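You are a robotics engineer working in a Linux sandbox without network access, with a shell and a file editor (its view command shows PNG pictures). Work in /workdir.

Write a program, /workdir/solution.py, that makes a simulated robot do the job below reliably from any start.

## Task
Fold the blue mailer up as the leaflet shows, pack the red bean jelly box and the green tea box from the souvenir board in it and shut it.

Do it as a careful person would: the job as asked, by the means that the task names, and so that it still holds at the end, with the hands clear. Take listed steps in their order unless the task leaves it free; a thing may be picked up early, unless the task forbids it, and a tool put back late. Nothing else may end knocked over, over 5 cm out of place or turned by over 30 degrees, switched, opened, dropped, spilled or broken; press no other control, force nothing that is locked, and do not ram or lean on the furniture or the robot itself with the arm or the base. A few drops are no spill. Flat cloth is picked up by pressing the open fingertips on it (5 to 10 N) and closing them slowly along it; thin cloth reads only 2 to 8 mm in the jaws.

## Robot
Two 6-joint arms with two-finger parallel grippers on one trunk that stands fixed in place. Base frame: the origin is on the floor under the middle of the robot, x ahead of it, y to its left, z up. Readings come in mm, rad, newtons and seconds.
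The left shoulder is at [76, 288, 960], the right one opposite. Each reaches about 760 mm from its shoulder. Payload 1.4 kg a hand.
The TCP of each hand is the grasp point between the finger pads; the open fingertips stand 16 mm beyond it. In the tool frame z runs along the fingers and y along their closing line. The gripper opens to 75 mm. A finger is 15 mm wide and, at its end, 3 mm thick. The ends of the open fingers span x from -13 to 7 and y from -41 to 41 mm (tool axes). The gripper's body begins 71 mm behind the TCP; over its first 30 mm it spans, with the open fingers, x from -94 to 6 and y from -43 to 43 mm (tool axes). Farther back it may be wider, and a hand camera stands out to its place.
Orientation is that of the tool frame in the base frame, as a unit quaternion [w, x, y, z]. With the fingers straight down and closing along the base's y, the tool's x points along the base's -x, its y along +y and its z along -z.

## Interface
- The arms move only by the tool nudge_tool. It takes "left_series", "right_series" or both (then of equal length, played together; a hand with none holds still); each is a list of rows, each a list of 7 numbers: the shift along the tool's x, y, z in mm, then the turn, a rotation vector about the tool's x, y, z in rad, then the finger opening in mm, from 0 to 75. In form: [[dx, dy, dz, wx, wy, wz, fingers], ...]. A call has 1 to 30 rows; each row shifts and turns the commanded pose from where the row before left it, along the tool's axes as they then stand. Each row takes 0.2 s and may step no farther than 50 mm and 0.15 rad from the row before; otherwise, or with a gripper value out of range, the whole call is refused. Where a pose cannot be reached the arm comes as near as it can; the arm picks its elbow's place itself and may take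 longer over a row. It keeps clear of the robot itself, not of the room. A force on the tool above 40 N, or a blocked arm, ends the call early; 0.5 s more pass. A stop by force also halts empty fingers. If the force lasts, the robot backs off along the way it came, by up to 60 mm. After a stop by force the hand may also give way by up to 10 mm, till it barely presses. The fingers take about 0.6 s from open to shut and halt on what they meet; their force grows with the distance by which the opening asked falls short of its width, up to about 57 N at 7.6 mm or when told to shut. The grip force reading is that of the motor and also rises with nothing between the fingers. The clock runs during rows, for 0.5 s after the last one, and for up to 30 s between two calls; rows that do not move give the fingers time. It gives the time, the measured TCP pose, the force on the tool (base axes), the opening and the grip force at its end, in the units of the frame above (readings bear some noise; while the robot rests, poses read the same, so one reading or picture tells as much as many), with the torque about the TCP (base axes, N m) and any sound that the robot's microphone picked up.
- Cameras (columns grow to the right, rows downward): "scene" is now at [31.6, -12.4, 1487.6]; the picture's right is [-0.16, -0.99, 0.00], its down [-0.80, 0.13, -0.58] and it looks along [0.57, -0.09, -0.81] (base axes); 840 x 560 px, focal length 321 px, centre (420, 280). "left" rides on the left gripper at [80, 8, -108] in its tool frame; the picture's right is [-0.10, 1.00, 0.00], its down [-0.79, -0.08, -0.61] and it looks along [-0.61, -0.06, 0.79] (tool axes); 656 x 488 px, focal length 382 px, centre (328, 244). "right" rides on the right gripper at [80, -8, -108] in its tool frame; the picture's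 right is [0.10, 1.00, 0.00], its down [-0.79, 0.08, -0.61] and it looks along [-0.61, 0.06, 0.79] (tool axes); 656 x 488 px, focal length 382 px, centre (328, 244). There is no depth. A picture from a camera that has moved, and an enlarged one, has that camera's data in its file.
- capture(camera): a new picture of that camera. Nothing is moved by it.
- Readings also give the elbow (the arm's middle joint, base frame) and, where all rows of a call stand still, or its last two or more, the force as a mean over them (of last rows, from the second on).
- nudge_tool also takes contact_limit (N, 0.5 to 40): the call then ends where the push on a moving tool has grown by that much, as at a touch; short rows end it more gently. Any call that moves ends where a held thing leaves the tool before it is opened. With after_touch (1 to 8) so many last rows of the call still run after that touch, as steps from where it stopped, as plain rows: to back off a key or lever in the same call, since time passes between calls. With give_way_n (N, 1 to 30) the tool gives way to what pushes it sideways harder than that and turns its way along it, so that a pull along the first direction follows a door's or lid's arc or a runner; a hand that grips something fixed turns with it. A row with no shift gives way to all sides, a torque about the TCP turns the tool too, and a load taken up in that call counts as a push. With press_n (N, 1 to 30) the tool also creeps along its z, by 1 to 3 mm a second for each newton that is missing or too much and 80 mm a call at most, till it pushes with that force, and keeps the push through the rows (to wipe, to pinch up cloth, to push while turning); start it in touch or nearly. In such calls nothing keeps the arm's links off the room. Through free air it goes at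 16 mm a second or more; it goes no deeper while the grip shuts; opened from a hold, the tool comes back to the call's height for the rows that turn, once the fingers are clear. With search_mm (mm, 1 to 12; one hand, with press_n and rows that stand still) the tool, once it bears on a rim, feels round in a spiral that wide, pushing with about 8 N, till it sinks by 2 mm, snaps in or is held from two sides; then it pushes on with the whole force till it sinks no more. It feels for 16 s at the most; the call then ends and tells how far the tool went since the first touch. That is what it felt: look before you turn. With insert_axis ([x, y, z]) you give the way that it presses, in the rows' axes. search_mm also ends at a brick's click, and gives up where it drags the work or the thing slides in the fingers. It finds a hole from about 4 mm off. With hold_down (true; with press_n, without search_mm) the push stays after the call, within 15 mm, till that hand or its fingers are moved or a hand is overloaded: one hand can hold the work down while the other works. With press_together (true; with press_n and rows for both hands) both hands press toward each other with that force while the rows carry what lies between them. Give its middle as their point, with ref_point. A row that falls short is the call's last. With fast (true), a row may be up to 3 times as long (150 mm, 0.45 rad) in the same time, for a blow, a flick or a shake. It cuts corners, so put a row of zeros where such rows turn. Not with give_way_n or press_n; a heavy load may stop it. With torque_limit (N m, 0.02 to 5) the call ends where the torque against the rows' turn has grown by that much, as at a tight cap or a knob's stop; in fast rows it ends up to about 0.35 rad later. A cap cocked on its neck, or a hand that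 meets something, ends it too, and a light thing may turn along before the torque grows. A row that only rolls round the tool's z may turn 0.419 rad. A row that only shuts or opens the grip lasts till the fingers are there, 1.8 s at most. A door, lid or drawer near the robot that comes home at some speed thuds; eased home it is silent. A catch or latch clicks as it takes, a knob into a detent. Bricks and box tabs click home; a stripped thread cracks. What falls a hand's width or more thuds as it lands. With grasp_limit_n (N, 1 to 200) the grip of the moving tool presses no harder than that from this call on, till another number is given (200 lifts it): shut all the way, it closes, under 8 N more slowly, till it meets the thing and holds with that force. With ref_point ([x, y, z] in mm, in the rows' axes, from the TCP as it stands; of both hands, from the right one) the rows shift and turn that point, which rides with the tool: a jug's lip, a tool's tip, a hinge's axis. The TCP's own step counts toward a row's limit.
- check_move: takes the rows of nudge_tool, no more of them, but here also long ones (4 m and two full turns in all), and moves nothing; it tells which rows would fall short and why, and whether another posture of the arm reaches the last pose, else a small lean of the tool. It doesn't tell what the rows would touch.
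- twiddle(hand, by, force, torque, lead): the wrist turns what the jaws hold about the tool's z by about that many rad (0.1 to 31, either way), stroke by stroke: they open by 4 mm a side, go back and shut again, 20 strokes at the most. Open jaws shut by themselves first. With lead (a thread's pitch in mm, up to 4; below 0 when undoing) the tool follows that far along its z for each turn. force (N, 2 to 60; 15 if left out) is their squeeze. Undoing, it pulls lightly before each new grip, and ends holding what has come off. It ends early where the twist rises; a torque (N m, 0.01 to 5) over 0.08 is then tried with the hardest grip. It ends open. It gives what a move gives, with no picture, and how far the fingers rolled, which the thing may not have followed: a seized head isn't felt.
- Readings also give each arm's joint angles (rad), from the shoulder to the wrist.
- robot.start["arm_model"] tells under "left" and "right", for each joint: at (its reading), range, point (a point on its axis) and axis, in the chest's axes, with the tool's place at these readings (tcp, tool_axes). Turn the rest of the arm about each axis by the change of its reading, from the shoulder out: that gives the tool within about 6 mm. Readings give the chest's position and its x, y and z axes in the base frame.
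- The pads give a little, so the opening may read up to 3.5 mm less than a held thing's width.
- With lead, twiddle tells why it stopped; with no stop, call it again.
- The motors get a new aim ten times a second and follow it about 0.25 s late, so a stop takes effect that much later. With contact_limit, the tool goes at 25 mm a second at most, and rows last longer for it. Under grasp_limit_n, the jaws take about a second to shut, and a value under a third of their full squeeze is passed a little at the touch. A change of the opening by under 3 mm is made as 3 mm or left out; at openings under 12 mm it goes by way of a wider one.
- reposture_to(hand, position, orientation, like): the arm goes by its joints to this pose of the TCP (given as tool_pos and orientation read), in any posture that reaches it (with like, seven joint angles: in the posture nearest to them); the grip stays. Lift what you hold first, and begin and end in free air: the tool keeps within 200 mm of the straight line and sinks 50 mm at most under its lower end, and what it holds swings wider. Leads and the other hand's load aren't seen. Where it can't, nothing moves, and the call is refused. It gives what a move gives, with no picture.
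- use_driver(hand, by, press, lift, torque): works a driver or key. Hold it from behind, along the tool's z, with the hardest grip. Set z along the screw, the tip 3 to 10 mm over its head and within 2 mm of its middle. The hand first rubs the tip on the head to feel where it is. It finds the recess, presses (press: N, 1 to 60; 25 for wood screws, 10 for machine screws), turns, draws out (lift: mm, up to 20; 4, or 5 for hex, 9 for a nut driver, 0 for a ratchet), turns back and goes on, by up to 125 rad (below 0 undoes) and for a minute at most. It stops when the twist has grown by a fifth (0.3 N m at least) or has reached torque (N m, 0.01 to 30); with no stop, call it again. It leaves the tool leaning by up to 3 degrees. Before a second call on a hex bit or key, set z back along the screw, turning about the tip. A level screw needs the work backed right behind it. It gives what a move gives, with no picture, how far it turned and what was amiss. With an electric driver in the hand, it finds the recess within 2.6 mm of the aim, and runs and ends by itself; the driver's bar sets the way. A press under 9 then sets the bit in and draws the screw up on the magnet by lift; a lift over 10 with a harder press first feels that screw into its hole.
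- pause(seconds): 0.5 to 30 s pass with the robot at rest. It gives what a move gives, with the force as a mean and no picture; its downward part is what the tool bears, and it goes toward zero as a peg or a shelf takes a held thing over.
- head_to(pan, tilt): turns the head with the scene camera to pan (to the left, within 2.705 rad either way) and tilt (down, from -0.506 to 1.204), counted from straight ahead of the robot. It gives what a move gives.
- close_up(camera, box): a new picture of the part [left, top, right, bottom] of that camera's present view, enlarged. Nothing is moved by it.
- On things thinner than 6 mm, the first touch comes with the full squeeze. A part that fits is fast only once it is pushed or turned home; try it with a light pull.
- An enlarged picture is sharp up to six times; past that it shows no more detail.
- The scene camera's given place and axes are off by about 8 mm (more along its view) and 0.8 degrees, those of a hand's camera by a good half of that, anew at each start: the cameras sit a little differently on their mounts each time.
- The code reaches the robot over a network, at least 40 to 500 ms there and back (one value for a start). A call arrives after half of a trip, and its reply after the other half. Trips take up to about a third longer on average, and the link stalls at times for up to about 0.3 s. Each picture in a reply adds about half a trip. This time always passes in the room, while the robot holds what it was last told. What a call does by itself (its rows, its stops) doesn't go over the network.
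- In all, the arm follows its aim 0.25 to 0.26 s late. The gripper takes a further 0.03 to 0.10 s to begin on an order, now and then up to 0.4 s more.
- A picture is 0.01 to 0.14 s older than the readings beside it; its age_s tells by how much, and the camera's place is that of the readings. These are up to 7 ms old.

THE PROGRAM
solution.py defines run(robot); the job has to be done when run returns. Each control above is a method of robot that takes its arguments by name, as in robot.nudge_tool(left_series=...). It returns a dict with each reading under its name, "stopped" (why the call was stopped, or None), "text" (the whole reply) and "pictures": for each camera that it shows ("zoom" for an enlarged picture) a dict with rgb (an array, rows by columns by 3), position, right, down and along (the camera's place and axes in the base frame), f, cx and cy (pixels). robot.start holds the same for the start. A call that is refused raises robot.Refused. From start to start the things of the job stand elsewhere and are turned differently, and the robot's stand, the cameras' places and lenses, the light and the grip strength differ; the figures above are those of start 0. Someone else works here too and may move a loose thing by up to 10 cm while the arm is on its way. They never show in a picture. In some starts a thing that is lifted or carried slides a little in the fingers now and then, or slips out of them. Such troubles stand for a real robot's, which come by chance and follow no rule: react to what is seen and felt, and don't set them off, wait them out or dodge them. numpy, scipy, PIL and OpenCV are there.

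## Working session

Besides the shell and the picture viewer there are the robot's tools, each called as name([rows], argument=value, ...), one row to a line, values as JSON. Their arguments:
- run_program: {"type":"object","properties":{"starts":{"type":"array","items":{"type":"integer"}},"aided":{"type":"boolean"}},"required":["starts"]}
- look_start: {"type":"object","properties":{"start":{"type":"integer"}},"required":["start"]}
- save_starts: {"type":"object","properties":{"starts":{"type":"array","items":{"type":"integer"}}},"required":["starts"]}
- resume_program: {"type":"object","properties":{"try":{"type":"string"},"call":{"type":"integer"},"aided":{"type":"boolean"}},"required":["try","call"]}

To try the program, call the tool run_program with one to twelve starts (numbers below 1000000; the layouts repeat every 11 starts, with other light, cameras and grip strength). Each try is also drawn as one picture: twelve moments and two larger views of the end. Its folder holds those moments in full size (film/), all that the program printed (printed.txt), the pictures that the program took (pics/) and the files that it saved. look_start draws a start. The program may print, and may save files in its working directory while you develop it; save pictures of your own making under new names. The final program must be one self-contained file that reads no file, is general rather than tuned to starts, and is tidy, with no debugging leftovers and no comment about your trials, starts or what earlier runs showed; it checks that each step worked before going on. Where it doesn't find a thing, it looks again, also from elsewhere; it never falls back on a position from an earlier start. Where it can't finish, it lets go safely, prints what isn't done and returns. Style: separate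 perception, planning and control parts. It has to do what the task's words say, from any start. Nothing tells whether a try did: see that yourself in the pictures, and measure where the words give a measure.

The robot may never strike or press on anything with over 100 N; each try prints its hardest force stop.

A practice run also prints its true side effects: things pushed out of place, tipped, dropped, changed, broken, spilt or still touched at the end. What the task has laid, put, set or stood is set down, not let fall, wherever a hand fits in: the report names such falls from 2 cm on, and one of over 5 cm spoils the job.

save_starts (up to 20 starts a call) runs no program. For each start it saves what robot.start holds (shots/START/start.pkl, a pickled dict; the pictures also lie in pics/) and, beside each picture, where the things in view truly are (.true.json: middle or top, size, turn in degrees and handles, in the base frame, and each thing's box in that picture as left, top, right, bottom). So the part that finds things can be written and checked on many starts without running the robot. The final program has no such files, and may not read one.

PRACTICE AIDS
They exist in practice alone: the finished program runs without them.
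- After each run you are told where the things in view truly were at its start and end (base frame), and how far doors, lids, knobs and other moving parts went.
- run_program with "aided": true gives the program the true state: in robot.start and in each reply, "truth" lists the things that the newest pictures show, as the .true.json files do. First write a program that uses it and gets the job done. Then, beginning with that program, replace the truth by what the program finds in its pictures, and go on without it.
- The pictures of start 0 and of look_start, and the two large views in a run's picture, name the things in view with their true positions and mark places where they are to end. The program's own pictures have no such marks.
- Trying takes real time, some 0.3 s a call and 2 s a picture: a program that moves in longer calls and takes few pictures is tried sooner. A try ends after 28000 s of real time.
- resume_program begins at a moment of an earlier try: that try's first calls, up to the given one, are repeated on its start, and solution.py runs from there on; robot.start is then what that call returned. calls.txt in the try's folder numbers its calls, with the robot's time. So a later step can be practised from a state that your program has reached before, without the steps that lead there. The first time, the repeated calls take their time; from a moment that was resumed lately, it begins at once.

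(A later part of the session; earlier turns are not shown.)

run_program(starts=[8000,8001,8002,8003,8004,8005,8006,8007,8008,8009,8010,8011])

```text
start 8000: the program ran to its end; ended at 1481 s after 764 calls; force stops 0; side effects: none; picture: runs/114_start8000/film.png
truly, at the start (base frame, mm): blue mailer middle [460.0, 40.0, 743.0], turned -128.0 degrees; red bean jelly box middle [440.0, -352.0, 758.0], turned -147.0 degrees; blue mailer inside top [463.0, 37.0, 744.0], turned -128.0 degrees; green tea box middle [492.0, -430.0, 757.0], turned -147.0 degrees; blue mailer left front ear middle [462.0, 184.0, 743.0], turned to -0.0 degrees (shut 90.0, open 0.0); blue mailer front wall middle [390.0, 94.0, 743.0], turned to 0.0 degrees (shut 90.0, open 0.0); souvenir board middle [467.0, -393.0, 746.0], turned -147.0 degrees; blue mailer left inner wall middle [582.0, 195.0, 743.0], turned to 0.0 degrees (shut 90.0, open 0.0); blue mailer left wall top middle [560.0, 167.0, 743.0], turned to 0.0 degrees (shut 90.0, open 0.0); blue mailer left outer wall middle [538.0, 139.0, 743.0], turned to -0.0 degrees (shut 90.0, open 0.0)
truly, at the end (base frame, mm): blue mailer middle [449.0, 116.0, 743.0], turned -64.0 degrees; blue mailer inside top [453.0, 118.0, 744.0], turned -64.0 degrees; green tea box middle [443.0, 147.0, 754.0], turned -154.0 degrees; souvenir board middle [467.0, -393.0, 746.0], turned -147.0 degrees; blue mailer left wall top middle [409.0, 197.0, 808.0], turned to 87.6 degrees (shut 90.0, open 0.0); blue mailer left outer wall middle [408.0, 200.0, 775.0], turned to 89.6 degrees (shut 90.0, open 0.0); blue mailer left back ear middle [437.0, 210.0, 773.0], turned to 89.5 degrees (shut 90.0, open 0.0); blue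 mailer left inner wall middle [411.0, 193.0, 776.0], turned to 91.7 degrees (shut 90.0, open 0.0); blue mailer left front ear middle [381.0, 183.0, 774.0], turned to 89.5 degrees (shut 90.0, open 0.0); blue mailer left lid wing middle [416.0, 186.0, 782.0], turned to 100.2 degrees (shut 90.0, open 0.0)
truly, parts that move: blue mailer left front ear turns from 90 (shut) to 0 (open) degrees: -0 at the start, -12.6 to 151.9 on the way, 89.5 at the end; blue mailer front wall turns from 90 (shut) to 0 (open) degrees: 0 at the start, 0 to 142.4 on the way, 89.3 at the end; blue mailer left inner wall turns from 90 (shut) to 0 (open) degrees: 0 at the start, 0 to 107.3 on the way, 91.7 at the end; blue mailer left wall top turns from 90 (shut) to 0 (open) degrees: 0 at the start, 0 to 98.2 on the way, 87.6 at the end; blue mailer left outer wall turns from 90 (shut) to 0 (open) degrees: -0 at the start, -0 to 90.4 on the way, 89.6 at the end; blue mailer left back ear turns from 90 (shut) to 0 (open) degrees: 0 at the start, -51.8 to 144 on the way, 89.5 at the end; blue mailer right front ear turns from 90 (shut) to 0 (open) degrees: -0 at the start, -12.6 to 149.2 on the way, 89.5 at the end; blue mailer back wall turns from 90 (shut) to 0 (open) degrees: -0 at the start, -0 to 154.2 on the way, 91 at the end
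The mailer is folded up, packed and shut.

start 8001: the program ran to its end; ended at 1626 s after 753 calls; force stops 0; side effects: none; picture: runs/114_start8001/film.png
truly, at the start (base frame, mm): blue mailer middle [455.0, -51.0, 736.0], turned -117.0 degrees; red bean jelly box middle [440.0, -319.0, 751.0], turned -151.0 degrees; blue mailer inside top [458.0, -53.0, 738.0], turned -117.0 degrees; green tea box middle [486.0, -404.0, 750.0], turned -151.0 degrees; blue mailer left front ear middle [429.0, 91.0, 736.0], turned to -0.0 degrees (shut 90.0, open 0.0); souvenir board middle [464.0, -364.0, 740.0], turned -151.0 degrees; blue mailer left inner wall middle [545.0, 124.0, 736.0], turned to 0.0 degrees (shut 90.0, open 0.0); blue mailer left wall top middle [529.0, 93.0, 736.0], turned to 0.0 degrees (shut 90.0, open 0.0); blue mailer left outer wall middle [512.0, 61.0, 736.0], turned to -0.0 degrees (shut 90.0, open 0.0)
truly, at the end (base frame, mm): blue mailer middle [439.0, 90.0, 736.0], turned -63.0 degrees; souvenir board middle [467.0, -368.0, 740.0], turned -151.0 degrees; blue mailer left wall top middle [398.0, 170.0, 801.0], turned to 88.7 degrees (shut 90.0, open 0.0); blue mailer left outer wall middle [396.0, 173.0, 769.0], turned to 89.6 degrees (shut 90.0, open 0.0); blue mailer left back ear middle [425.0, 184.0, 767.0], turned to 89.5 degrees (shut 90.0, open 0.0); blue mailer left inner wall middle [400.0, 166.0, 769.0], turned to 90.7 degrees (shut 90.0, open 0.0); blue mailer left front ear middle [370.0, 155.0, 768.0], turned to 89.5 degrees (shut 90.0, open 0.0); blue mailer left lid wing middle [404.0, 160.0, 775.0], turned to 97.1 degrees (shut 90.0, open 0.0)
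truly, parts that move: blue mailer left front ear turns from 90 (shut) to 0 (open) degrees: -0 at the start, -12.4 to 153.9 on the way, 89.5 at the end; blue mailer left inner wall turns from 90 (shut) to 0 (open) degrees: 0 at the start, 0 to 109.6 on the way, 90.7 at the end; blue mailer left wall top turns from 90 (shut) to 0 (open) degrees: 0 at the start, 0 to 98.3 on the way, 88.7 at the end; blue mailer left outer wall turns from 90 (shut) to 0 (open) degrees: -0 at the start, -0 to 90.4 on the way, 89.6 at the end; blue mailer right inner wall turns from 90 (shut) to 0 (open) degrees: 0 at the start, 0 to 100.5 on the way, 97.3 at the end; blue mailer right wall top turns from 90 (shut) to 0 (open) degrees: 0 at the start, -0.3 to 98.1 on the way, 82 at the end; blue mailer right outer wall turns from 90 (shut) to 0 (open) degrees: -0 at the start, -0.1 to 90.4 on the way, 89.6 at the end; blue mailer right back ear turns from 90 (shut) to 0 (open) degrees: 0 at the start, -45.2 to 149.1 on the way, 89.5 at the end
The mailer is folded up, packed and shut.

start 8002: the program ran to its end; ended at 1431 s after 739 calls; force stops 0; side effects: none; picture: runs/114_start8002/film.png
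truly, at the start (base frame, mm): blue mailer middle [441.0, 222.0, 742.0], turned -67.0 degrees; red bean jelly box middle [571.0, -101.0, 756.0], turned -116.0 degrees; blue mailer inside top [444.0, 224.0, 744.0], turned -67.0 degrees; green tea box middle [663.0, -146.0, 756.0], turned -116.0 degrees; blue mailer left inner wall middle [362.0, 403.0, 742.0], turned to 0.0 degrees (shut 90.0, open 0.0); blue mailer left wall top middle [376.0, 371.0, 742.0], turned to 0.0 degrees (shut 90.0, open 0.0); blue mailer left front ear middle [315.0, 293.0, 742.0], turned to -0.0 degrees (shut 90.0, open 0.0); blue mailer left outer wall middle [391.0, 338.0, 742.0], turned to -0.0 degrees (shut 90.0, open 0.0); blue mailer left back ear middle [475.0, 363.0, 742.0], turned to 0.0 degrees (shut 90.0, open 0.0); blue mailer front wall middle [359.0, 187.0, 742.0], turned to 0.0 degrees (shut 90.0, open 0.0); blue mailer left lid wing middle [561.0, 390.0, 742.0], turned to 0.0 degrees (shut 90.0, open 0.0)
truly, at the end (base frame, mm): blue mailer middle [399.0, 169.0, 742.0], turned -90.0 degrees; red bean jelly box middle [409.0, 198.0, 753.0], turned -180.0 degrees; blue mailer inside top [403.0, 169.0, 744.0], turned -90.0 degrees; green tea box middle [408.0, 142.0, 753.0], turned -179.0 degrees; blue mailer left wall top middle [399.0, 259.0, 807.0], turned to 85.0 degrees (shut 90.0, open 0.0); blue mailer left front ear middle [367.0, 259.0, 773.0], turned to 89.5 degrees (shut 90.0, open 0.0); blue mailer left outer wall middle [399.0, 263.0, 775.0], turned to 89.6 degrees (shut 90.0, open 0.0); blue mailer left inner wall middle [399.0, 256.0, 776.0], turned to 94.3 degrees (shut 90.0, open 0.0); blue mailer left lid wing middle [400.0, 250.0, 781.0], turned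 to 93.6 degrees (shut 90.0, open 0.0); blue mailer left back ear middle [430.0, 259.0, 773.0], turned to 89.5 degrees (shut 90.0, open 0.0); blue mailer lid middle [400.0, 169.0, 805.0], turned to 91.4 degrees (shut 90.0, open 0.0); blue mailer front wall middle [342.0, 169.0, 774.0], turned to 89.4 degrees (shut 90.0, open 0.0); blue mailer tuck flap middle [345.0, 169.0, 773.0], turned to 88.2 degrees (shut 90.0, open 0.0); blue mailer back wall middle [455.0, 169.0, 775.0], turned to 91.0 degrees (shut 90.0, open 0.0)
truly, parts that move: blue mailer left inner wall turns from 90 (shut) to 0 (open) degrees: 0 at the start, 0 to 108.8 on the way, 94.3 at the end; blue mailer left wall top turns from 90 (shut) to 0 (open) degrees: 0 at the start, 0 to 98.7 on the way, 85 at the end; blue mailer left front ear turns from 90 (shut) to 0 (open) degrees: -0 at the start, -11.5 to 154.5 on the way, 89.5 at the end; blue mailer left outer wall turns from 90 (shut) to 0 (open) degrees: -0 at the start, -0 to 90.4 on the way, 89.6 at the end; blue mailer left back ear turns from 90 (shut) to 0 (open) degrees: 0 at the start, -31.7 to 145 on the way, 89.5 at the end; blue mailer front wall turns from 90 (shut) to 0 (open) degrees: 0 at the start, 0 to 141.9 on the way, 89.4 at the end; blue mailer left lid wing turns from 90 (shut) to 0 (open) degrees: 0 at the start, 0 to 157.7 on the way, 93.6 at the end; blue mailer back wall turns from 90 (shut) to 0 (open) degrees: -0 at the start, -0 to 149.1 on the way, 91 at the end
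Trying to fold in the ear fearR: the right hand is held up
The mailer is folded up, packed and shut.

start 8003: the program ran to its end; ended at 1401 s after 747 calls; force stops 0; side effects: none; picture: runs/114_start8003/film.png
truly, at the start (base frame, mm): blue mailer middle [471.0, 229.0, 750.0], turned 52.0 degrees; red bean jelly box middle [443.0, -77.0, 765.0], turned -144.0 degrees; blue mailer inside top [468.0, 231.0, 751.0], turned 52.0 degrees; green tea box middle [496.0, -149.0, 764.0], turned -144.0 degrees; blue mailer back wall middle [401.0, 284.0, 750.0], turned to -0.0 degrees (shut 90.0, open 0.0); blue mailer left back ear middle [331.0, 192.0, 750.0], turned to 0.0 degrees (shut 90.0, open 0.0); blue mailer lid middle [332.0, 338.0, 750.0], turned to -0.0 degrees (shut 90.0, open 0.0); blue mailer left lid wing middle [267.0, 255.0, 750.0], turned to 0.0 degrees (shut 90.0, open 0.0); blue mailer left outer wall middle [393.0, 130.0, 750.0], turned to -0.0 degrees (shut 90.0, open 0.0); blue mailer tuck flap middle [267.0, 390.0, 750.0], turned to -0.0 degrees (shut 90.0, open 0.0); blue mailer right back ear middle [473.0, 373.0, 750.0], turned to 0.0 degrees (shut 90.0, open 0.0); blue mailer left wall top middle [371.0, 101.0, 750.0], turned to 0.0 degrees (shut 90.0, open 0.0); blue mailer right lid wing middle [398.0, 421.0, 750.0], turned to 0.0 degrees (shut 90.0, open 0.0); blue mailer left inner wall middle [349.0, 74.0, 750.0], turned to 0.0 degrees (shut 90.0, open 0.0); blue mailer right outer wall middle [549.0, 328.0, 750.0], turned to -0.0 degrees (shut 90.0, open 0.0); blue mailer front wall middle [541.0, 174.0, 750.0], turned to 0.0 degrees (shut 90.0, open 0.0)
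truly, at the end (base frame, mm): blue mailer middle [405.0, 117.0, 750.0], turned -63.0 degrees; red bean jelly box middle [422.0, 96.0, 762.0], turned -162.0 degrees; green tea box middle [396.0, 145.0, 761.0], turned -152.0 degrees; blue mailer left wall top middle [364.0, 198.0, 815.0], turned to 91.7 degrees (shut 90.0, open 0.0); blue mailer left outer wall middle [362.0, 201.0, 783.0], turned to 89.6 degrees (shut 90.0, open 0.0); blue mailer left inner wall middle [365.0, 194.0, 783.0], turned to 87.7 degrees (shut 90.0, open 0.0); blue mailer left front ear middle [335.0, 183.0, 781.0], turned to 89.5 degrees (shut 90.0, open 0.0); blue mailer left lid wing middle [371.0, 187.0, 789.0], turned to 101.5 degrees (shut 90.0, open 0.0); blue mailer lid middle [405.0, 117.0, 813.0], turned to 91.4 degrees (shut 90.0, open 0.0); blue mailer back wall middle [454.0, 142.0, 783.0], turned to 91.0 degrees (shut 90.0, open 0.0); blue mailer tuck flap middle [356.0, 93.0, 781.0], turned to 88.2 degrees (shut 90.0, open 0.0); blue mailer front wall middle [354.0, 91.0, 782.0], turned to 89.4 degrees (shut 90.0, open 0.0)
truly, parts that move: blue mailer back wall turns from 90 (shut) to 0 (open) degrees: -0 at the start, -0.1 to 148.3 on the way, 91 at the end; blue mailer left back ear turns from 90 (shut) to 0 (open) degrees: 0 at the start, -27.8 to 143.1 on the way, 89.5 at the end; blue mailer lid turns from 90 (shut) to 0 (open) degrees: -0 at the start, -37.9 to 91.4 on the way, 91.4 at the end; blue mailer left lid wing turns from 90 (shut) to 0 (open) degrees: 0 at the start, 0 to 170.5 on the way, 101.5 at the end; blue mailer left outer wall turns from 90 (shut) to 0 (open) degrees: -0 at the start, -0 to 90.4 on the way, 89.6 at the end; blue mailer tuck flap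 turns from 90 (shut) to 0 (open) degrees: -0 at the start, -7.3 to 115 on the way, 88.2 at the end; blue mailer right back ear turns from 90 (shut) to 0 (open) degrees: 0 at the start, -27.8 to 144.7 on the way, 89.5 at the end; blue mailer left wall top turns from 90 (shut) to 0 (open) degrees: 0 at the start, -0.1 to 97.6 on the way, 91.7 at the end
Trying to lift the lid: the flap is not between the fingers
The mailer is folded up, packed and shut.

start 8004: the program ran to its end; ended at 1776 s after 904 calls; force stops 0; side effects: none; picture: runs/114_start8004/film.png
truly, at the start (base frame, mm): blue mailer middle [492.0, 359.0, 741.0], turned -77.0 degrees; red bean jelly box middle [403.0, -84.0, 757.0], turned -112.0 degrees; blue mailer inside top [496.0, 360.0, 743.0], turned -77.0 degrees; green tea box middle [490.0, -119.0, 756.0], turned -112.0 degrees; blue mailer front wall middle [405.0, 339.0, 741.0], turned to 0.0 degrees (shut 90.0, open 0.0); blue mailer right front ear middle [433.0, 227.0, 741.0], turned to -0.0 degrees (shut 90.0, open 0.0); blue mailer left front ear middle [380.0, 451.0, 741.0], turned to -0.0 degrees (shut 90.0, open 0.0); blue mailer right outer wall middle [521.0, 237.0, 741.0], turned to -0.0 degrees (shut 90.0, open 0.0); blue mailer left outer wall middle [463.0, 482.0, 741.0], turned to -0.0 degrees (shut 90.0, open 0.0); blue mailer right wall top middle [529.0, 202.0, 741.0], turned to 0.0 degrees (shut 90.0, open 0.0); blue mailer left wall top middle [454.0, 517.0, 741.0], turned to 0.0 degrees (shut 90.0, open 0.0); souvenir board middle [449.0, -102.0, 745.0], turned -112.0 degrees; blue mailer right inner wall middle [538.0, 168.0, 741.0], turned to 0.0 degrees (shut 90.0, open 0.0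); blue mailer left inner wall middle [446.0, 551.0, 741.0], turned to 0.0 degrees (shut 90.0, open 0.0); blue mailer back wall middle [578.0, 380.0, 741.0], turned to -0.0 degrees (shut 90.0, open 0.0); blue mailer right back ear middle [604.0, 268.0, 741.0], turned to 0.0 degrees (shut 90.0, open 0.0)
truly, at the end (base frame, mm): blue mailer middle [417.0, 142.0, 741.0], turned -62.0 degrees; green tea box middle [406.0, 170.0, 753.0], turned 33.0 degrees; blue mailer left wall top middle [375.0, 222.0, 807.0], turned to 82.2 degrees (shut 90.0, open 0.0); blue mailer left outer wall middle [374.0, 225.0, 774.0], turned to 89.6 degrees (shut 90.0, open 0.0); blue mailer left inner wall middle [377.0, 219.0, 775.0], turned to 97.1 degrees (shut 90.0, open 0.0); blue mailer left lid wing middle [382.0, 213.0, 780.0], turned to 96.9 degrees (shut 90.0, open 0.0); blue mailer left front ear middle [347.0, 207.0, 773.0], turned to 89.5 degrees (shut 90.0, open 0.0); blue mailer lid middle [418.0, 143.0, 804.0], turned to 91.4 degrees (shut 90.0, open 0.0); blue mailer back wall middle [467.0, 169.0, 774.0], turned to 91.0 degrees (shut 90.0, open 0.0); blue mailer tuck flap middle [370.0, 117.0, 773.0], turned to 88.2 degrees (shut 90.0, open 0.0); blue mailer front wall middle [367.0, 116.0, 774.0], turned to 89.4 degrees (shut 90.0, open 0.0)
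truly, parts that move: blue mailer front wall turns from 90 (shut) to 0 (open) degrees: 0 at the start, -0.5 to 136.7 on the way, 89.4 at the end; blue mailer right front ear turns from 90 (shut) to 0 (open) degrees: -0 at the start, -2.7 to 153.3 on the way, 89.5 at the end; blue mailer left front ear turns from 90 (shut) to 0 (open) degrees: -0 at the start, -2.6 to 155.9 on the way, 89.5 at the end; blue mailer right outer wall turns from 90 (shut) to 0 (open) degrees: -0 at the start, -0 to 90.4 on the way, 89.6 at the end; blue mailer left outer wall turns from 90 (shut) to 0 (open) degrees: -0 at the start, -4.7 to 90.4 on the way, 89.6 at the end; blue mailer right wall top turns from 90 (shut) to 0 (open) degrees: 0 at the start, -0.3 to 98.5 on the way, 82.6 at the end; blue mailer left wall top turns from 90 (shut) to 0 (open) degrees: 0 at the start, -0.2 to 95.4 on the way, 82.2 at the end; blue mailer right inner wall turns from 90 (shut) to 0 (open) degrees: 0 at the start, 0 to 98.7 on the way, 96.7 at the end
Trying to pack the red bean jelly box: the box is not where it was seen
The mailer is folded up, packed and shut.

start 8005: the program ran to its end; ended at 1761 s after 903 calls; force stops 1, the hardest at 40 N; side effects: none; picture: runs/114_start8005/film.png
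truly, at the start (base frame, mm): blue mailer middle [451.0, 256.0, 744.0], turned -89.0 degrees; red bean jelly box middle [445.0, -147.0, 759.0], turned -98.0 degrees; blue mailer inside top [455.0, 256.0, 746.0], turned -89.0 degrees; green tea box middle [542.0, -160.0, 758.0], turned -98.0 degrees; blue mailer front wall middle [362.0, 254.0, 744.0], turned to 0.0 degrees (shut 90.0, open 0.0); blue mailer right front ear middle [365.0, 139.0, 744.0], turned to -0.0 degrees (shut 90.0, open 0.0); blue mailer left front ear middle [361.0, 369.0, 744.0], turned to -0.0 degrees (shut 90.0, open 0.0); blue mailer right outer wall middle [453.0, 130.0, 744.0], turned to -0.0 degrees (shut 90.0, open 0.0); blue mailer left outer wall middle [449.0, 382.0, 744.0], turned to -0.0 degrees (shut 90.0, open 0.0); blue mailer right wall top middle [453.0, 94.0, 744.0], turned to 0.0 degrees (shut 90.0, open 0.0); blue mailer left wall top middle [448.0, 418.0, 744.0], turned to 0.0 degrees (shut 90.0, open 0.0); blue mailer back wall middle [540.0, 257.0, 744.0], turned to -0.0 degrees (shut 90.0, open 0.0); blue mailer right inner wall middle [454.0, 59.0, 744.0], turned to 0.0 degrees (shut 90.0, open 0.0); blue mailer left inner wall middle [448.0, 453.0, 744.0], turned to 0.0 degrees (shut 90.0, open 0.0); blue mailer right back ear middle [540.0, 142.0, 744.0], turned to 0.0 degrees (shut 90.0, open 0.0); blue mailer left back ear middle [537.0, 372.0, 744.0], turned to 0.0 degrees (shut 90.0, open 0.0)
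truly, at the end (base frame, mm): blue mailer middle [450.0, 126.0, 744.0], turned -67.0 degrees; red bean jelly box middle [445.0, 155.0, 756.0], turned 32.0 degrees; green tea box middle [468.0, 102.0, 755.0], turned -158.0 degrees; blue mailer left wall top middle [415.0, 209.0, 809.0], turned to 93.0 degrees (shut 90.0, open 0.0); blue mailer left outer wall middle [414.0, 212.0, 777.0], turned to 89.6 degrees (shut 90.0, open 0.0); blue mailer left front ear middle [386.0, 197.0, 776.0], turned to 89.5 degrees (shut 90.0, open 0.0); blue mailer left inner wall middle [417.0, 206.0, 777.0], turned to 86.3 degrees (shut 90.0, open 0.0); blue mailer left lid wing middle [421.0, 200.0, 783.0], turned to 96.3 degrees (shut 90.0, open 0.0); blue mailer lid middle [450.0, 126.0, 807.0], turned to 91.4 degrees (shut 90.0, open 0.0)
truly, parts that move: blue mailer front wall turns from 90 (shut) to 0 (open) degrees: 0 at the start, -0.5 to 140.8 on the way, 89.4 at the end; blue mailer right front ear turns from 90 (shut) to 0 (open) degrees: -0 at the start, -9.2 to 156.1 on the way, 89.5 at the end; blue mailer left front ear turns from 90 (shut) to 0 (open) degrees: -0 at the start, -11 to 157.6 on the way, 89.5 at the end; blue mailer right outer wall turns from 90 (shut) to 0 (open) degrees: -0 at the start, -0.3 to 90.4 on the way, 89.6 at the end; blue mailer left outer wall turns from 90 (shut) to 0 (open) degrees: -0 at the start, -3.4 to 90.4 on the way, 89.6 at the end; blue mailer right wall top turns from 90 (shut) to 0 (open) degrees: 0 at the start, -0.1 to 98.3 on the way, 81 at the end; blue mailer left wall top turns from 90 (shut) to 0 (open) degrees: 0 at the start, 0 to 98.3 on the way, 93 at the end; blue mailer back wall turns from 90 (shut) to 0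 (open) degrees: -0 at the start, -0 to 153.8 on the way, 91 at the end
Trying to raise the flap front: a move ended early: stopped in row 13 (left hand): the force on the tool passed its limit at 40 N (the readings are from after the stop); the commanded pose is now the measured one
Trying to pack the red bean jelly box: the box is not where it was seen
The mailer is folded up, packed and shut.

start 8006: the program ran to its end; ended at 1699 s after 808 calls; force stops 0; side effects: none; picture: runs/114_start8006/film.png
truly, at the start (base frame, mm): blue mailer middle [380.0, 290.0, 748.0], turned -90.0 degrees; red bean jelly box middle [583.0, -46.0, 763.0], turned 47.0 degrees; blue mailer inside top [384.0, 290.0, 749.0], turned -90.0 degrees; green tea box middle [511.0, 20.0, 763.0], turned 47.0 degrees; blue mailer front wall middle [291.0, 290.0, 748.0], turned to 0.0 degrees (shut 90.0, open 0.0); blue mailer back wall middle [469.0, 289.0, 748.0], turned to -0.0 degrees (shut 90.0, open 0.0); blue mailer left outer wall middle [381.0, 416.0, 748.0], turned to -0.0 degrees (shut 90.0, open 0.0); blue mailer left front ear middle [293.0, 405.0, 748.0], turned to -0.0 degrees (shut 90.0, open 0.0); blue mailer right outer wall middle [379.0, 164.0, 748.0], turned to -0.0 degrees (shut 90.0, open 0.0); blue mailer left back ear middle [468.0, 404.0, 748.0], turned to 0.0 degrees (shut 90.0, open 0.0); blue mailer right front ear middle [292.0, 175.0, 748.0], turned to -0.0 degrees (shut 90.0, open 0.0); blue mailer left wall top middle [381.0, 451.0, 748.0], turned to 0.0 degrees (shut 90.0, open 0.0); blue mailer right back ear middle [467.0, 174.0, 748.0], turned to 0.0 degrees (shut 90.0, open 0.0); blue mailer right wall top middle [379.0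, 128.0, 748.0], turned to 0.0 degrees (shut 90.0, open 0.0); blue mailer left inner wall middle [381.0, 487.0, 748.0], turned to 0.0 degrees (shut 90.0, open 0.0); blue mailer lid middle [556.0, 289.0, 748.0], turned to -0.0 degrees (shut 90.0, open 0.0)
truly, at the end (base frame, mm): blue mailer middle [395.0, 195.0, 748.0], turned -62.0 degrees; green tea box middle [393.0, 229.0, 759.0], turned 26.0 degrees; blue mailer left wall top middle [354.0, 274.0, 813.0], turned to 84.8 degrees (shut 90.0, open 0.0); blue mailer left outer wall middle [352.0, 277.0, 781.0], turned to 89.6 degrees (shut 90.0, open 0.0); blue mailer left inner wall middle [355.0, 271.0, 782.0], turned to 94.6 degrees (shut 90.0, open 0.0); blue mailer left lid wing middle [360.0, 264.0, 787.0], turned to 99.0 degrees (shut 90.0, open 0.0); blue mailer left front ear middle [326.0, 260.0, 779.0], turned to 89.5 degrees (shut 90.0, open 0.0); blue mailer lid middle [396.0, 195.0, 811.0], turned to 91.3 degrees (shut 90.0, open 0.0); blue mailer back wall middle [445.0, 220.0, 781.0], turned to 91.1 degrees (shut 90.0, open 0.0); blue mailer tuck flap middle [348.0, 170.0, 779.0], turned to 88.3 degrees (shut 90.0, open 0.0); blue mailer front wall middle [345.0, 168.0, 780.0], turned to 89.3 degrees (shut 90.0, open 0.0); blue mailer right wall top middle [437.0, 115.0, 813.0], turned to 88.4 degrees (shut 90.0, open 0.0); blue mailer right lid wing middle [433.0, 126.0, 787.0], turned to 98.5 degrees (shut 90.0, open 0.0); blue mailer right inner wall middle [436.0, 118.0, 781.0], turned to 91.0 degrees (shut 90.0, open 0.0); blue mailer right outer wall middle [439.0, 112.0, 781.0], turned to 89.6 degrees (shut 90.0, open 0.0); blue mailer right front ear middle [409.0, 100.0, 779.0], turned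 to 89.5 degrees (shut 90.0, open 0.0)
truly, parts that move: blue mailer front wall turns from 90 (shut) to 0 (open) degrees: 0 at the start, 0 to 138.6 on the way, 89.3 at the end; blue mailer back wall turns from 90 (shut) to 0 (open) degrees: -0 at the start, -0 to 150.3 on the way, 91.1 at the end; blue mailer left outer wall turns from 90 (shut) to 0 (open) degrees: -0 at the start, -0 to 90.4 on the way, 89.6 at the end; blue mailer left front ear turns from 90 (shut) to 0 (open) degrees: -0 at the start, -5.4 to 152.7 on the way, 89.5 at the end; blue mailer right outer wall turns from 90 (shut) to 0 (open) degrees: -0 at the start, -0 to 90.4 on the way, 89.6 at the end; blue mailer left back ear turns from 90 (shut) to 0 (open) degrees: 0 at the start, -36.9 to 145.4 on the way, 89.5 at the end; blue mailer right front ear turns from 90 (shut) to 0 (open) degrees: -0 at the start, -5.4 to 145.6 on the way, 89.5 at the end; blue mailer left wall top turns from 90 (shut) to 0 (open) degrees: 0 at the start, 0 to 98.3 on the way, 84.8 at the end
The mailer is folded up, packed and shut.

start 8007: the program ran to its end; ended at 1658 s after 871 calls; force stops 1, the hardest at 40 N; side effects: none; picture: runs/114_start8007/film.png
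truly, at the start (base frame, mm): blue mailer middle [426.0, 267.0, 747.0], turned -61.0 degrees; red bean jelly box middle [577.0, -98.0, 762.0], turned 8.0 degrees; blue mailer inside top [430.0, 269.0, 748.0], turned -61.0 degrees; green tea box middle [564.0, -5.0, 761.0], turned 8.0 degrees; blue mailer left front ear middle [294.0, 325.0, 747.0], turned to -0.0 degrees (shut 90.0, open 0.0); blue mailer front wall middle [349.0, 224.0, 747.0], turned to 0.0 degrees (shut 90.0, open 0.0); blue mailer left outer wall middle [365.0, 377.0, 747.0], turned to -0.0 degrees (shut 90.0, open 0.0); blue mailer left wall top middle [347.0, 409.0, 747.0], turned to 0.0 degrees (shut 90.0, open 0.0); blue mailer left inner wall middle [330.0, 439.0, 747.0], turned to 0.0 degrees (shut 90.0, open 0.0); blue mailer left back ear middle [447.0, 411.0, 747.0], turned to 0.0 degrees (shut 90.0, open 0.0); blue mailer back wall middle [504.0, 311.0, 747.0], turned to -0.0 degrees (shut 90.0, open 0.0); blue mailer right front ear middle [406.0, 124.0, 747.0], turned to -0.0 degrees (shut 90.0, open 0.0); blue mailer right outer wall middle [488.0, 157.0, 747.0], turned to -0.0 degrees (shut 90.0, open 0.0); blue mailer left lid wing middle [529.0, 446.0, 747.0], turned to 0.0 degrees (shut 90.0, open 0.0); blue mailer right back ear middle [559.0, 210.0, 747.0], turned to 0.0 degrees (shut 90.0, open 0.0); blue mailer right wall top middle [505.0, 126.0, 747.0], turned to 0.0 degrees (shut 90.0, open 0.0)
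truly, at the end (base frame, mm): blue mailer middle [413.0, 190.0, 747.0], turned -63.0 degrees; green tea box middle [433.0, 165.0, 758.0], turned 25.0 degrees; blue mailer left wall top middle [372.0, 270.0, 812.0], turned to 89.2 degrees (shut 90.0, open 0.0); blue mailer left outer wall middle [371.0, 273.0, 780.0], turned to 89.6 degrees (shut 90.0, open 0.0); blue mailer left inner wall middle [374.0, 267.0, 780.0], turned to 90.2 degrees (shut 90.0, open 0.0); blue mailer left front ear middle [344.0, 255.0, 778.0], turned to 89.5 degrees (shut 90.0, open 0.0); blue mailer left lid wing middle [378.0, 261.0, 786.0], turned to 97.2 degrees (shut 90.0, open 0.0); blue mailer lid middle [414.0, 190.0, 810.0], turned to 91.3 degrees (shut 90.0, open 0.0); blue mailer back wall middle [463.0, 215.0, 780.0], turned to 91.1 degrees (shut 90.0, open 0.0); blue mailer tuck flap middle [365.0, 165.0, 778.0], turned to 88.3 degrees (shut 90.0, open 0.0); blue mailer front wall middle [363.0, 164.0, 779.0], turned to 89.3 degrees (shut 90.0, open 0.0); blue mailer right wall top middle [455.0, 110.0, 812.0], turned to 81.3 degrees (shut 90.0, open 0.0); blue mailer right lid wing middle [451.0, 119.0, 786.0], turned to 94.8 degrees (shut 90.0, open 0.0)
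truly, parts that move: blue mailer left front ear turns from 90 (shut) to 0 (open) degrees: -0 at the start, -10.1 to 154.7 on the way, 89.5 at the end; blue mailer front wall turns from 90 (shut) to 0 (open) degrees: 0 at the start, 0 to 141.2 on the way, 89.3 at the end; blue mailer left outer wall turns from 90 (shut) to 0 (open) degrees: -0 at the start, -0 to 90.4 on the way, 89.6 at the end; blue mailer left wall top turns from 90 (shut) to 0 (open) degrees: 0 at the start, -0.2 to 98.2 on the way, 89.2 at the end; blue mailer left inner wall turns from 90 (shut) to 0 (open) degrees: 0 at the start, -0.2 to 108.1 on the way, 90.2 at the end; blue mailer left back ear turns from 90 (shut) to 0 (open) degrees: 0 at the start, -46.5 to 146.6 on the way, 89.5 at the end; blue mailer back wall turns from 90 (shut) to 0 (open) degrees: -0 at the start, -0.1 to 152.7 on the way, 91.1 at the end; blue mailer right front ear turns from 90 (shut) to 0 (open) degrees: -0 at the start, -10.1 to 151.4 on the way, 89.5 at the end
Trying to raise the flap front: a move ended early: stopped in row 12 (left hand): the force on the tool passed its limit at 40 N (the readings are from after the stop); the commanded pose is now the measured one
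The mailer is folded up, packed and shut.

start 8008: the program ran to its end; ended at 1628 s after 835 calls; force stops 0; side effects: none; picture: runs/114_start8008/film.png
truly, at the start (base frame, mm): blue mailer middle [442.0, 122.0, 744.0], turned -74.0 degrees; red bean jelly box middle [491.0, -261.0, 760.0], turned -116.0 degrees; blue mailer inside top [446.0, 123.0, 746.0], turned -74.0 degrees; green tea box middle [579.0, -303.0, 759.0], turned -116.0 degrees; blue mailer left inner wall middle [387.0, 311.0, 744.0], turned to 0.0 degrees (shut 90.0, open 0.0); blue mailer left wall top middle [397.0, 277.0, 744.0], turned to 0.0 degrees (shut 90.0, open 0.0); blue mailer left outer wall middle [407.0, 243.0, 744.0], turned to -0.0 degrees (shut 90.0, open 0.0); blue mailer left front ear middle [326.0, 208.0, 744.0], turned to -0.0 degrees (shut 90.0, open 0.0); blue mailer left back ear middle [494.0, 257.0, 744.0], turned to 0.0 degrees (shut 90.0, open 0.0); souvenir board middle [537.0, -283.0, 748.0], turned -116.0 degrees; blue mailer left lid wing middle [582.0, 273.0, 744.0], turned to 0.0 degrees (shut 90.0, open 0.0); blue mailer front wall middle [357.0, 97.0, 744.0], turned to 0.0 degrees (shut 90.0, open 0.0)
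truly, at the end (base frame, mm): blue mailer middle [437.0, 113.0, 744.0], turned -62.0 degrees; blue mailer inside top [441.0, 114.0, 746.0], turned -62.0 degrees; blue mailer left wall top middle [396.0, 193.0, 809.0], turned to 87.2 degrees (shut 90.0, open 0.0); blue mailer left outer wall middle [394.0, 196.0, 777.0], turned to 89.6 degrees (shut 90.0, open 0.0); blue mailer left back ear middle [423.0, 207.0, 775.0], turned to 89.5 degrees (shut 90.0, open 0.0); blue mailer left inner wall middle [397.0, 189.0, 778.0], turned to 92.1 degrees (shut 90.0, open 0.0); blue mailer left front ear middle [367.0, 178.0, 776.0], turned to 89.5 degrees (shut 90.0, open 0.0); blue mailer left lid wing middle [402.0, 182.0, 783.0], turned to 99.1 degrees (shut 90.0, open 0.0); souvenir board middle [537.0, -283.0, 748.0], turned -116.0 degrees; blue mailer lid middle [438.0, 113.0, 807.0], turned to 91.3 degrees (shut 90.0, open 0.0)
truly, parts that move: blue mailer left inner wall turns from 90 (shut) to 0 (open) degrees: 0 at the start, 0 to 106.8 on the way, 92.1 at the end; blue mailer left wall top turns from 90 (shut) to 0 (open) degrees: 0 at the start, 0 to 98.2 on the way, 87.2 at the end; blue mailer left outer wall turns from 90 (shut) to 0 (open) degrees: -0 at the start, -0 to 90.4 on the way, 89.6 at the end; blue mailer left front ear turns from 90 (shut) to 0 (open) degrees: -0 at the start, -9.9 to 149.2 on the way, 89.5 at the end; blue mailer left back ear turns from 90 (shut) to 0 (open) degrees: 0 at the start, -47.1 to 148.1 on the way, 89.5 at the end; blue mailer left lid wing turns from 90 (shut) to 0 (open) degrees: 0 at the start, 0 to 166.6 on the way, 99.1 at the end; blue mailer front wall turns from 90 (shut) to 0 (open) degrees: 0 at the start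, 0 to 141.2 on the way, 89.3 at the end; blue mailer back wall turns from 90 (shut) to 0 (open) degrees: -0 at the start, -0.1 to 152.9 on the way, 91.1 at the end
Trying to pack the green tea box: the box is not where it was seen
The mailer is folded up, packed and shut.

start 8009: the program ran to its end; ended at 1462 s after 760 calls; force stops 1, the hardest at 40 N; side effects: none; picture: runs/114_start8009/film.png
truly, at the start (base frame, mm): blue mailer middle [415.0, 178.0, 748.0], turned -67.0 degrees; red bean jelly box middle [588.0, -74.0, 762.0], turned -170.0 degrees; blue mailer inside top [418.0, 179.0, 749.0], turned -67.0 degrees; green tea box middle [604.0, -161.0, 762.0], turned -170.0 degrees; blue mailer front wall middle [333.0, 143.0, 748.0], turned to 0.0 degrees (shut 90.0, open 0.0); blue mailer left front ear middle [289.0, 249.0, 748.0], turned to -0.0 degrees (shut 90.0, open 0.0); blue mailer left outer wall middle [365.0, 294.0, 748.0], turned to -0.0 degrees (shut 90.0, open 0.0); blue mailer left wall top middle [351.0, 326.0, 748.0], turned to 0.0 degrees (shut 90.0, open 0.0); blue mailer back wall middle [497.0, 213.0, 748.0], turned to -0.0 degrees (shut 90.0, open 0.0); blue mailer right front ear middle [380.0, 38.0, 748.0], turned to -0.0 degrees (shut 90.0, open 0.0); blue mailer right outer wall middle [465.0, 62.0, 748.0], turned to -0.0 degrees (shut 90.0, open 0.0); blue mailer left back ear middle [450.0, 318.0, 748.0], turned to 0.0 degrees (shut 90.0, open 0.0); blue mailer left inner wall middle [337.0, 359.0, 748.0], turned to 0.0 degrees (shut 90.0, open 0.0); blue mailer right wall top middle [479.0, 29.0, 748.0], turned to 0.0 degrees (shut 90.0, open 0.0); blue mailer right back ear middle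 [541.0, 107.0, 748.0], turned to 0.0 degrees (shut 90.0, open 0.0); blue mailer right inner wall middle [493.0, -3.0, 748.0], turned to 0.0 degrees (shut 90.0, open 0.0)
truly, at the end (base frame, mm): blue mailer middle [421.0, 125.0, 748.0], turned -92.0 degrees; red bean jelly box middle [428.0, 96.0, 759.0], turned 179.0 degrees; blue mailer inside top [425.0, 125.0, 749.0], turned -92.0 degrees; green tea box middle [429.0, 153.0, 759.0], turned 178.0 degrees; blue mailer left wall top middle [424.0, 215.0, 813.0], turned to 91.3 degrees (shut 90.0, open 0.0); blue mailer left front ear middle [392.0, 216.0, 779.0], turned to 89.5 degrees (shut 90.0, open 0.0); blue mailer left outer wall middle [424.0, 218.0, 781.0], turned to 89.6 degrees (shut 90.0, open 0.0); blue mailer left inner wall middle [423.0, 211.0, 781.0], turned to 88.0 degrees (shut 90.0, open 0.0); blue mailer left lid wing middle [425.0, 207.0, 787.0], turned to 89.1 degrees (shut 90.0, open 0.0); blue mailer front wall middle [364.0, 127.0, 780.0], turned to 89.4 degrees (shut 90.0, open 0.0); blue mailer tuck flap middle [367.0, 127.0, 779.0], turned to 88.2 degrees (shut 90.0, open 0.0); blue mailer lid middle [421.0, 125.0, 811.0], turned to 91.4 degrees (shut 90.0, open 0.0)
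truly, parts that move: blue mailer front wall turns from 90 (shut) to 0 (open) degrees: 0 at the start, 0 to 139.1 on the way, 89.4 at the end; blue mailer left front ear turns from 90 (shut) to 0 (open) degrees: -0 at the start, -6.3 to 148.1 on the way, 89.5 at the end; blue mailer left outer wall turns from 90 (shut) to 0 (open) degrees: -0 at the start, -0 to 90.4 on the way, 89.6 at the end; blue mailer left wall top turns from 90 (shut) to 0 (open) degrees: 0 at the start, 0 to 98.2 on the way, 91.3 at the end; blue mailer back wall turns from 90 (shut) to 0 (open) degrees: -0 at the start, -0 to 148.5 on the way, 91 at the end; blue mailer right front ear turns from 90 (shut) to 0 (open) degrees: -0 at the start, -6.3 to 152.2 on the way, 89.5 at the end; blue mailer right outer wall turns from 90 (shut) to 0 (open) degrees: -0 at the start, -0.2 to 90.4 on the way, 89.6 at the end; blue mailer left back ear turns from 90 (shut) to 0 (open) degrees: 0 at the start, -29.2 to 146.5 on the way, 89.5 at the end
The mailer is folded up, packed and shut.

start 8010: the program ran to its end; ended at 1424 s after 770 calls; force stops 0; side effects: none; picture: runs/114_start8010/film.png
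truly, at the start (base frame, mm): blue mailer middle [422.0, 282.0, 746.0], turned -55.0 degrees; red bean jelly box middle [566.0, -69.0, 761.0], turned 166.0 degrees; blue mailer inside top [426.0, 284.0, 748.0], turned -55.0 degrees; green tea box middle [542.0, -168.0, 762.0], turned 166.0 degrees; blue mailer front wall middle [350.0, 231.0, 746.0], turned to 0.0 degrees (shut 90.0, open 0.0); blue mailer left front ear middle [284.0, 326.0, 746.0], turned to -0.0 degrees (shut 90.0, open 0.0); blue mailer left outer wall middle [350.0, 385.0, 746.0], turned to -0.0 degrees (shut 90.0, open 0.0); blue mailer right front ear middle [417.0, 138.0, 746.0], turned to -0.0 degrees (shut 90.0, open 0.0); blue mailer left wall top middle [329.0, 414.0, 746.0], turned to 0.0 degrees (shut 90.0, open 0.0); blue mailer left inner wall middle [309.0, 443.0, 746.0], turned to 0.0 degrees (shut 90.0, open 0.0); blue mailer right outer wall middle [495.0, 179.0, 746.0], turned to -0.0 degrees (shut 90.0, open 0.0); blue mailer back wall middle [495.0, 333.0, 746.0], turned to -0.0 degrees (shut 90.0, open 0.0); blue mailer left back ear middle [428.0, 427.0, 746.0], turned to 0.0 degrees (shut 90.0, open 0.0); blue mailer right wall top middle [515.0, 150.0, 746.0], turned to 0.0 degrees (shut 90.0, open 0.0); blue mailer right back ear middle [560.0, 238.0, 746.0], turned to 0.0 degrees (shut 90.0, open 0.0); blue mailer right inner wall middle [536.0, 121.0, 746.0], turned to 0.0 degrees (shut 90.0, open 0.0)
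truly, at the end (base frame, mm): blue mailer middle [407.0, 117.0, 746.0], turned -62.0 degrees; blue mailer left wall top middle [365.0, 196.0, 812.0], turned to 81.5 degrees (shut 90.0, open 0.0); blue mailer left back ear middle [392.0, 211.0, 777.0], turned to 89.5 degrees (shut 90.0, open 0.0); blue mailer left outer wall middle [363.0, 199.0, 779.0], turned to 89.6 degrees (shut 90.0, open 0.0); blue mailer left inner wall middle [366.0, 193.0, 780.0], turned to 97.8 degrees (shut 90.0, open 0.0); blue mailer left lid wing middle [372.0, 186.0, 785.0], turned to 100.0 degrees (shut 90.0, open 0.0); blue mailer left front ear middle [337.0, 181.0, 778.0], turned to 89.5 degrees (shut 90.0, open 0.0); blue mailer lid middle [408.0, 117.0, 809.0], turned to 91.4 degrees (shut 90.0, open 0.0); blue mailer back wall middle [457.0, 143.0, 779.0], turned to 91.0 degrees (shut 90.0, open 0.0)
truly, parts that move: blue mailer front wall turns from 90 (shut) to 0 (open) degrees: 0 at the start, 0 to 139.4 on the way, 89.3 at the end; blue mailer left front ear turns from 90 (shut) to 0 (open) degrees: -0 at the start, -6.7 to 149.5 on the way, 89.5 at the end; blue mailer left outer wall turns from 90 (shut) to 0 (open) degrees: -0 at the start, -0 to 90.4 on the way, 89.6 at the end; blue mailer right front ear turns from 90 (shut) to 0 (open) degrees: -0 at the start, -6.7 to 147.5 on the way, 89.5 at the end; blue mailer left wall top turns from 90 (shut) to 0 (open) degrees: 0 at the start, 0 to 98.1 on the way, 81.5 at the end; blue mailer left inner wall turns from 90 (shut) to 0 (open) degrees: 0 at the start, 0 to 110.1 on the way, 97.8 at the end; blue mailer right outer wall turns from 90 (shut) to 0 (open) degrees: -0 at the start, -0.1 to 90.4 on the way, 89.6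 at the end; blue mailer back wall turns from 90 (shut) to 0 (open) degrees: -0 at the start, -0.4 to 150 on the way, 91 at the end
Trying to fold in the ear fearR: right hand out of reach, approached as far as the arm can: row 1 (row 1: the arm would meet the robot's body; short by 11.0 mm and 0.017 rad)
The mailer is folded up, packed and shut.

start 8011: the program ran to its end; ended at 1744 s after 773 calls; force stops 0; side effects: none; picture: runs/114_start8011/film.png
truly, at the start (base frame, mm): blue mailer middle [460.0, 40.0, 743.0], turned -128.0 degrees; red bean jelly box middle [440.0, -352.0, 758.0], turned -147.0 degrees; blue mailer inside top [463.0, 37.0, 744.0], turned -128.0 degrees; green tea box middle [492.0, -430.0, 757.0], turned -147.0 degrees; blue mailer left front ear middle [462.0, 184.0, 743.0], turned to -0.0 degrees (shut 90.0, open 0.0); souvenir board middle [467.0, -393.0, 746.0], turned -147.0 degrees; blue mailer front wall middle [390.0, 94.0, 743.0], turned to 0.0 degrees (shut 90.0, open 0.0); blue mailer left inner wall middle [582.0, 195.0, 743.0], turned to 0.0 degrees (shut 90.0, open 0.0); blue mailer left wall top middle [560.0, 167.0, 743.0], turned to 0.0 degrees (shut 90.0, open 0.0); blue mailer left outer wall middle [538.0, 139.0, 743.0], turned to -0.0 degrees (shut 90.0, open 0.0)
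truly, at the end (base frame, mm): blue mailer middle [434.0, 71.0, 743.0], turned -69.0 degrees; souvenir board middle [467.0, -393.0, 746.0], turned -147.0 degrees; blue mailer left wall top middle [402.0, 155.0, 808.0], turned to 84.9 degrees (shut 90.0, open 0.0); blue mailer left outer wall middle [401.0, 158.0, 775.0], turned to 89.6 degrees (shut 90.0, open 0.0); blue mailer left back ear middle [431.0, 166.0, 773.0], turned to 89.5 degrees (shut 90.0, open 0.0); blue mailer left front ear middle [372.0, 144.0, 774.0], turned to 89.5 degrees (shut 90.0, open 0.0); blue mailer left inner wall middle [403.0, 152.0, 776.0], turned to 94.4 degrees (shut 90.0, open 0.0); blue mailer left lid wing middle [407.0, 145.0, 782.0], turned to 98.6 degrees (shut 90.0, open 0.0)
truly, parts that move: blue mailer left front ear turns from 90 (shut) to 0 (open) degrees: -0 at the start, -4.8 to 146.9 on the way, 89.5 at the end; blue mailer front wall turns from 90 (shut) to 0 (open) degrees: 0 at the start, 0 to 138.2 on the way, 89.3 at the end; blue mailer left inner wall turns from 90 (shut) to 0 (open) degrees: 0 at the start, -0.1 to 109.4 on the way, 94.4 at the end; blue mailer left wall top turns from 90 (shut) to 0 (open) degrees: 0 at the start, -0.1 to 98.7 on the way, 84.9 at the end; blue mailer left outer wall turns from 90 (shut) to 0 (open) degrees: -0 at the start, -0.1 to 90.4 on the way, 89.6 at the end; blue mailer left back ear turns from 90 (shut) to 0 (open) degrees: 0 at the start, -38.4 to 148.1 on the way, 89.5 at the end; blue mailer right front ear turns from 90 (shut) to 0 (open) degrees: -0 at the start, -4.8 to 145.8 on the way, 89.5 at the end; blue mailer back wall turns from 90 (shut) to 0 (open) degrees: -0 at the start, -0 to 150.8 on the way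, 91 at the end
Trying to lift the lid: the flap is not between the fingers
The mailer is folded up, packed and shut.
```

```bash
cd /workdir && cmp solution.py dev/sol_114.py && echo final-is-tested-file; grep -nE "open\(|pickle|truth|import os|import sys|TODO|debug" solution.py; python - <<'E'
import glob,os
from PIL import Image, ImageDraw
ds=sorted(glob.glob('runs/114_*')); W,H=270,180
im=Image.new('RGB',(W*6,H*4))
for k,d in enumerate(ds):
    z=sorted(glob.glob(d+'/pics/*_zoom.png'),key=lambda p:int(os.path.basename(p).split('_')[0]))
    n=[int(os.path.basename(p).split('_')[0]) for p in z]
    first=[i for i in range(len(n)) if i==0 or n[i]-n[i-1]>3]
    a=min(first,key=lambda i:abs(n[-1]-n[i]-125))
    for j,i in enumerate((a,first[-1])):
        p=Image.open(z[i]).convert('RGB').crop((150,70,690,490)).resize((W,H)); ImageDraw.Draw(p).text((3,3),d.split('start')[1]+' '+str(n[i]),fill=(255,255,0))
        im.paste(p,(((k%3)*2+j)*W,(k//3)*H))
im.save('/tmp/v114.png')
E
```

```text
final-is-tested-file
```

View /tmp/v114.png

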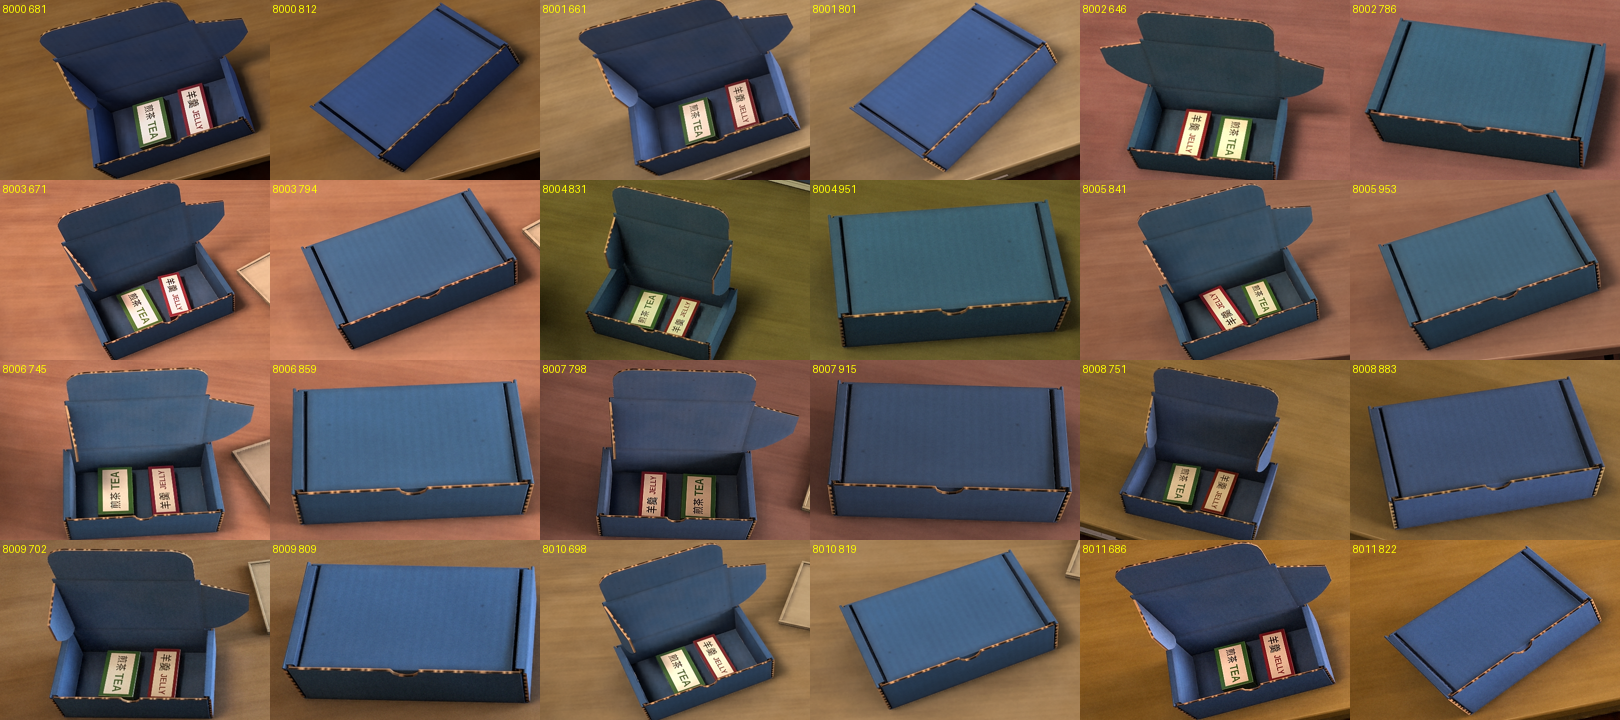

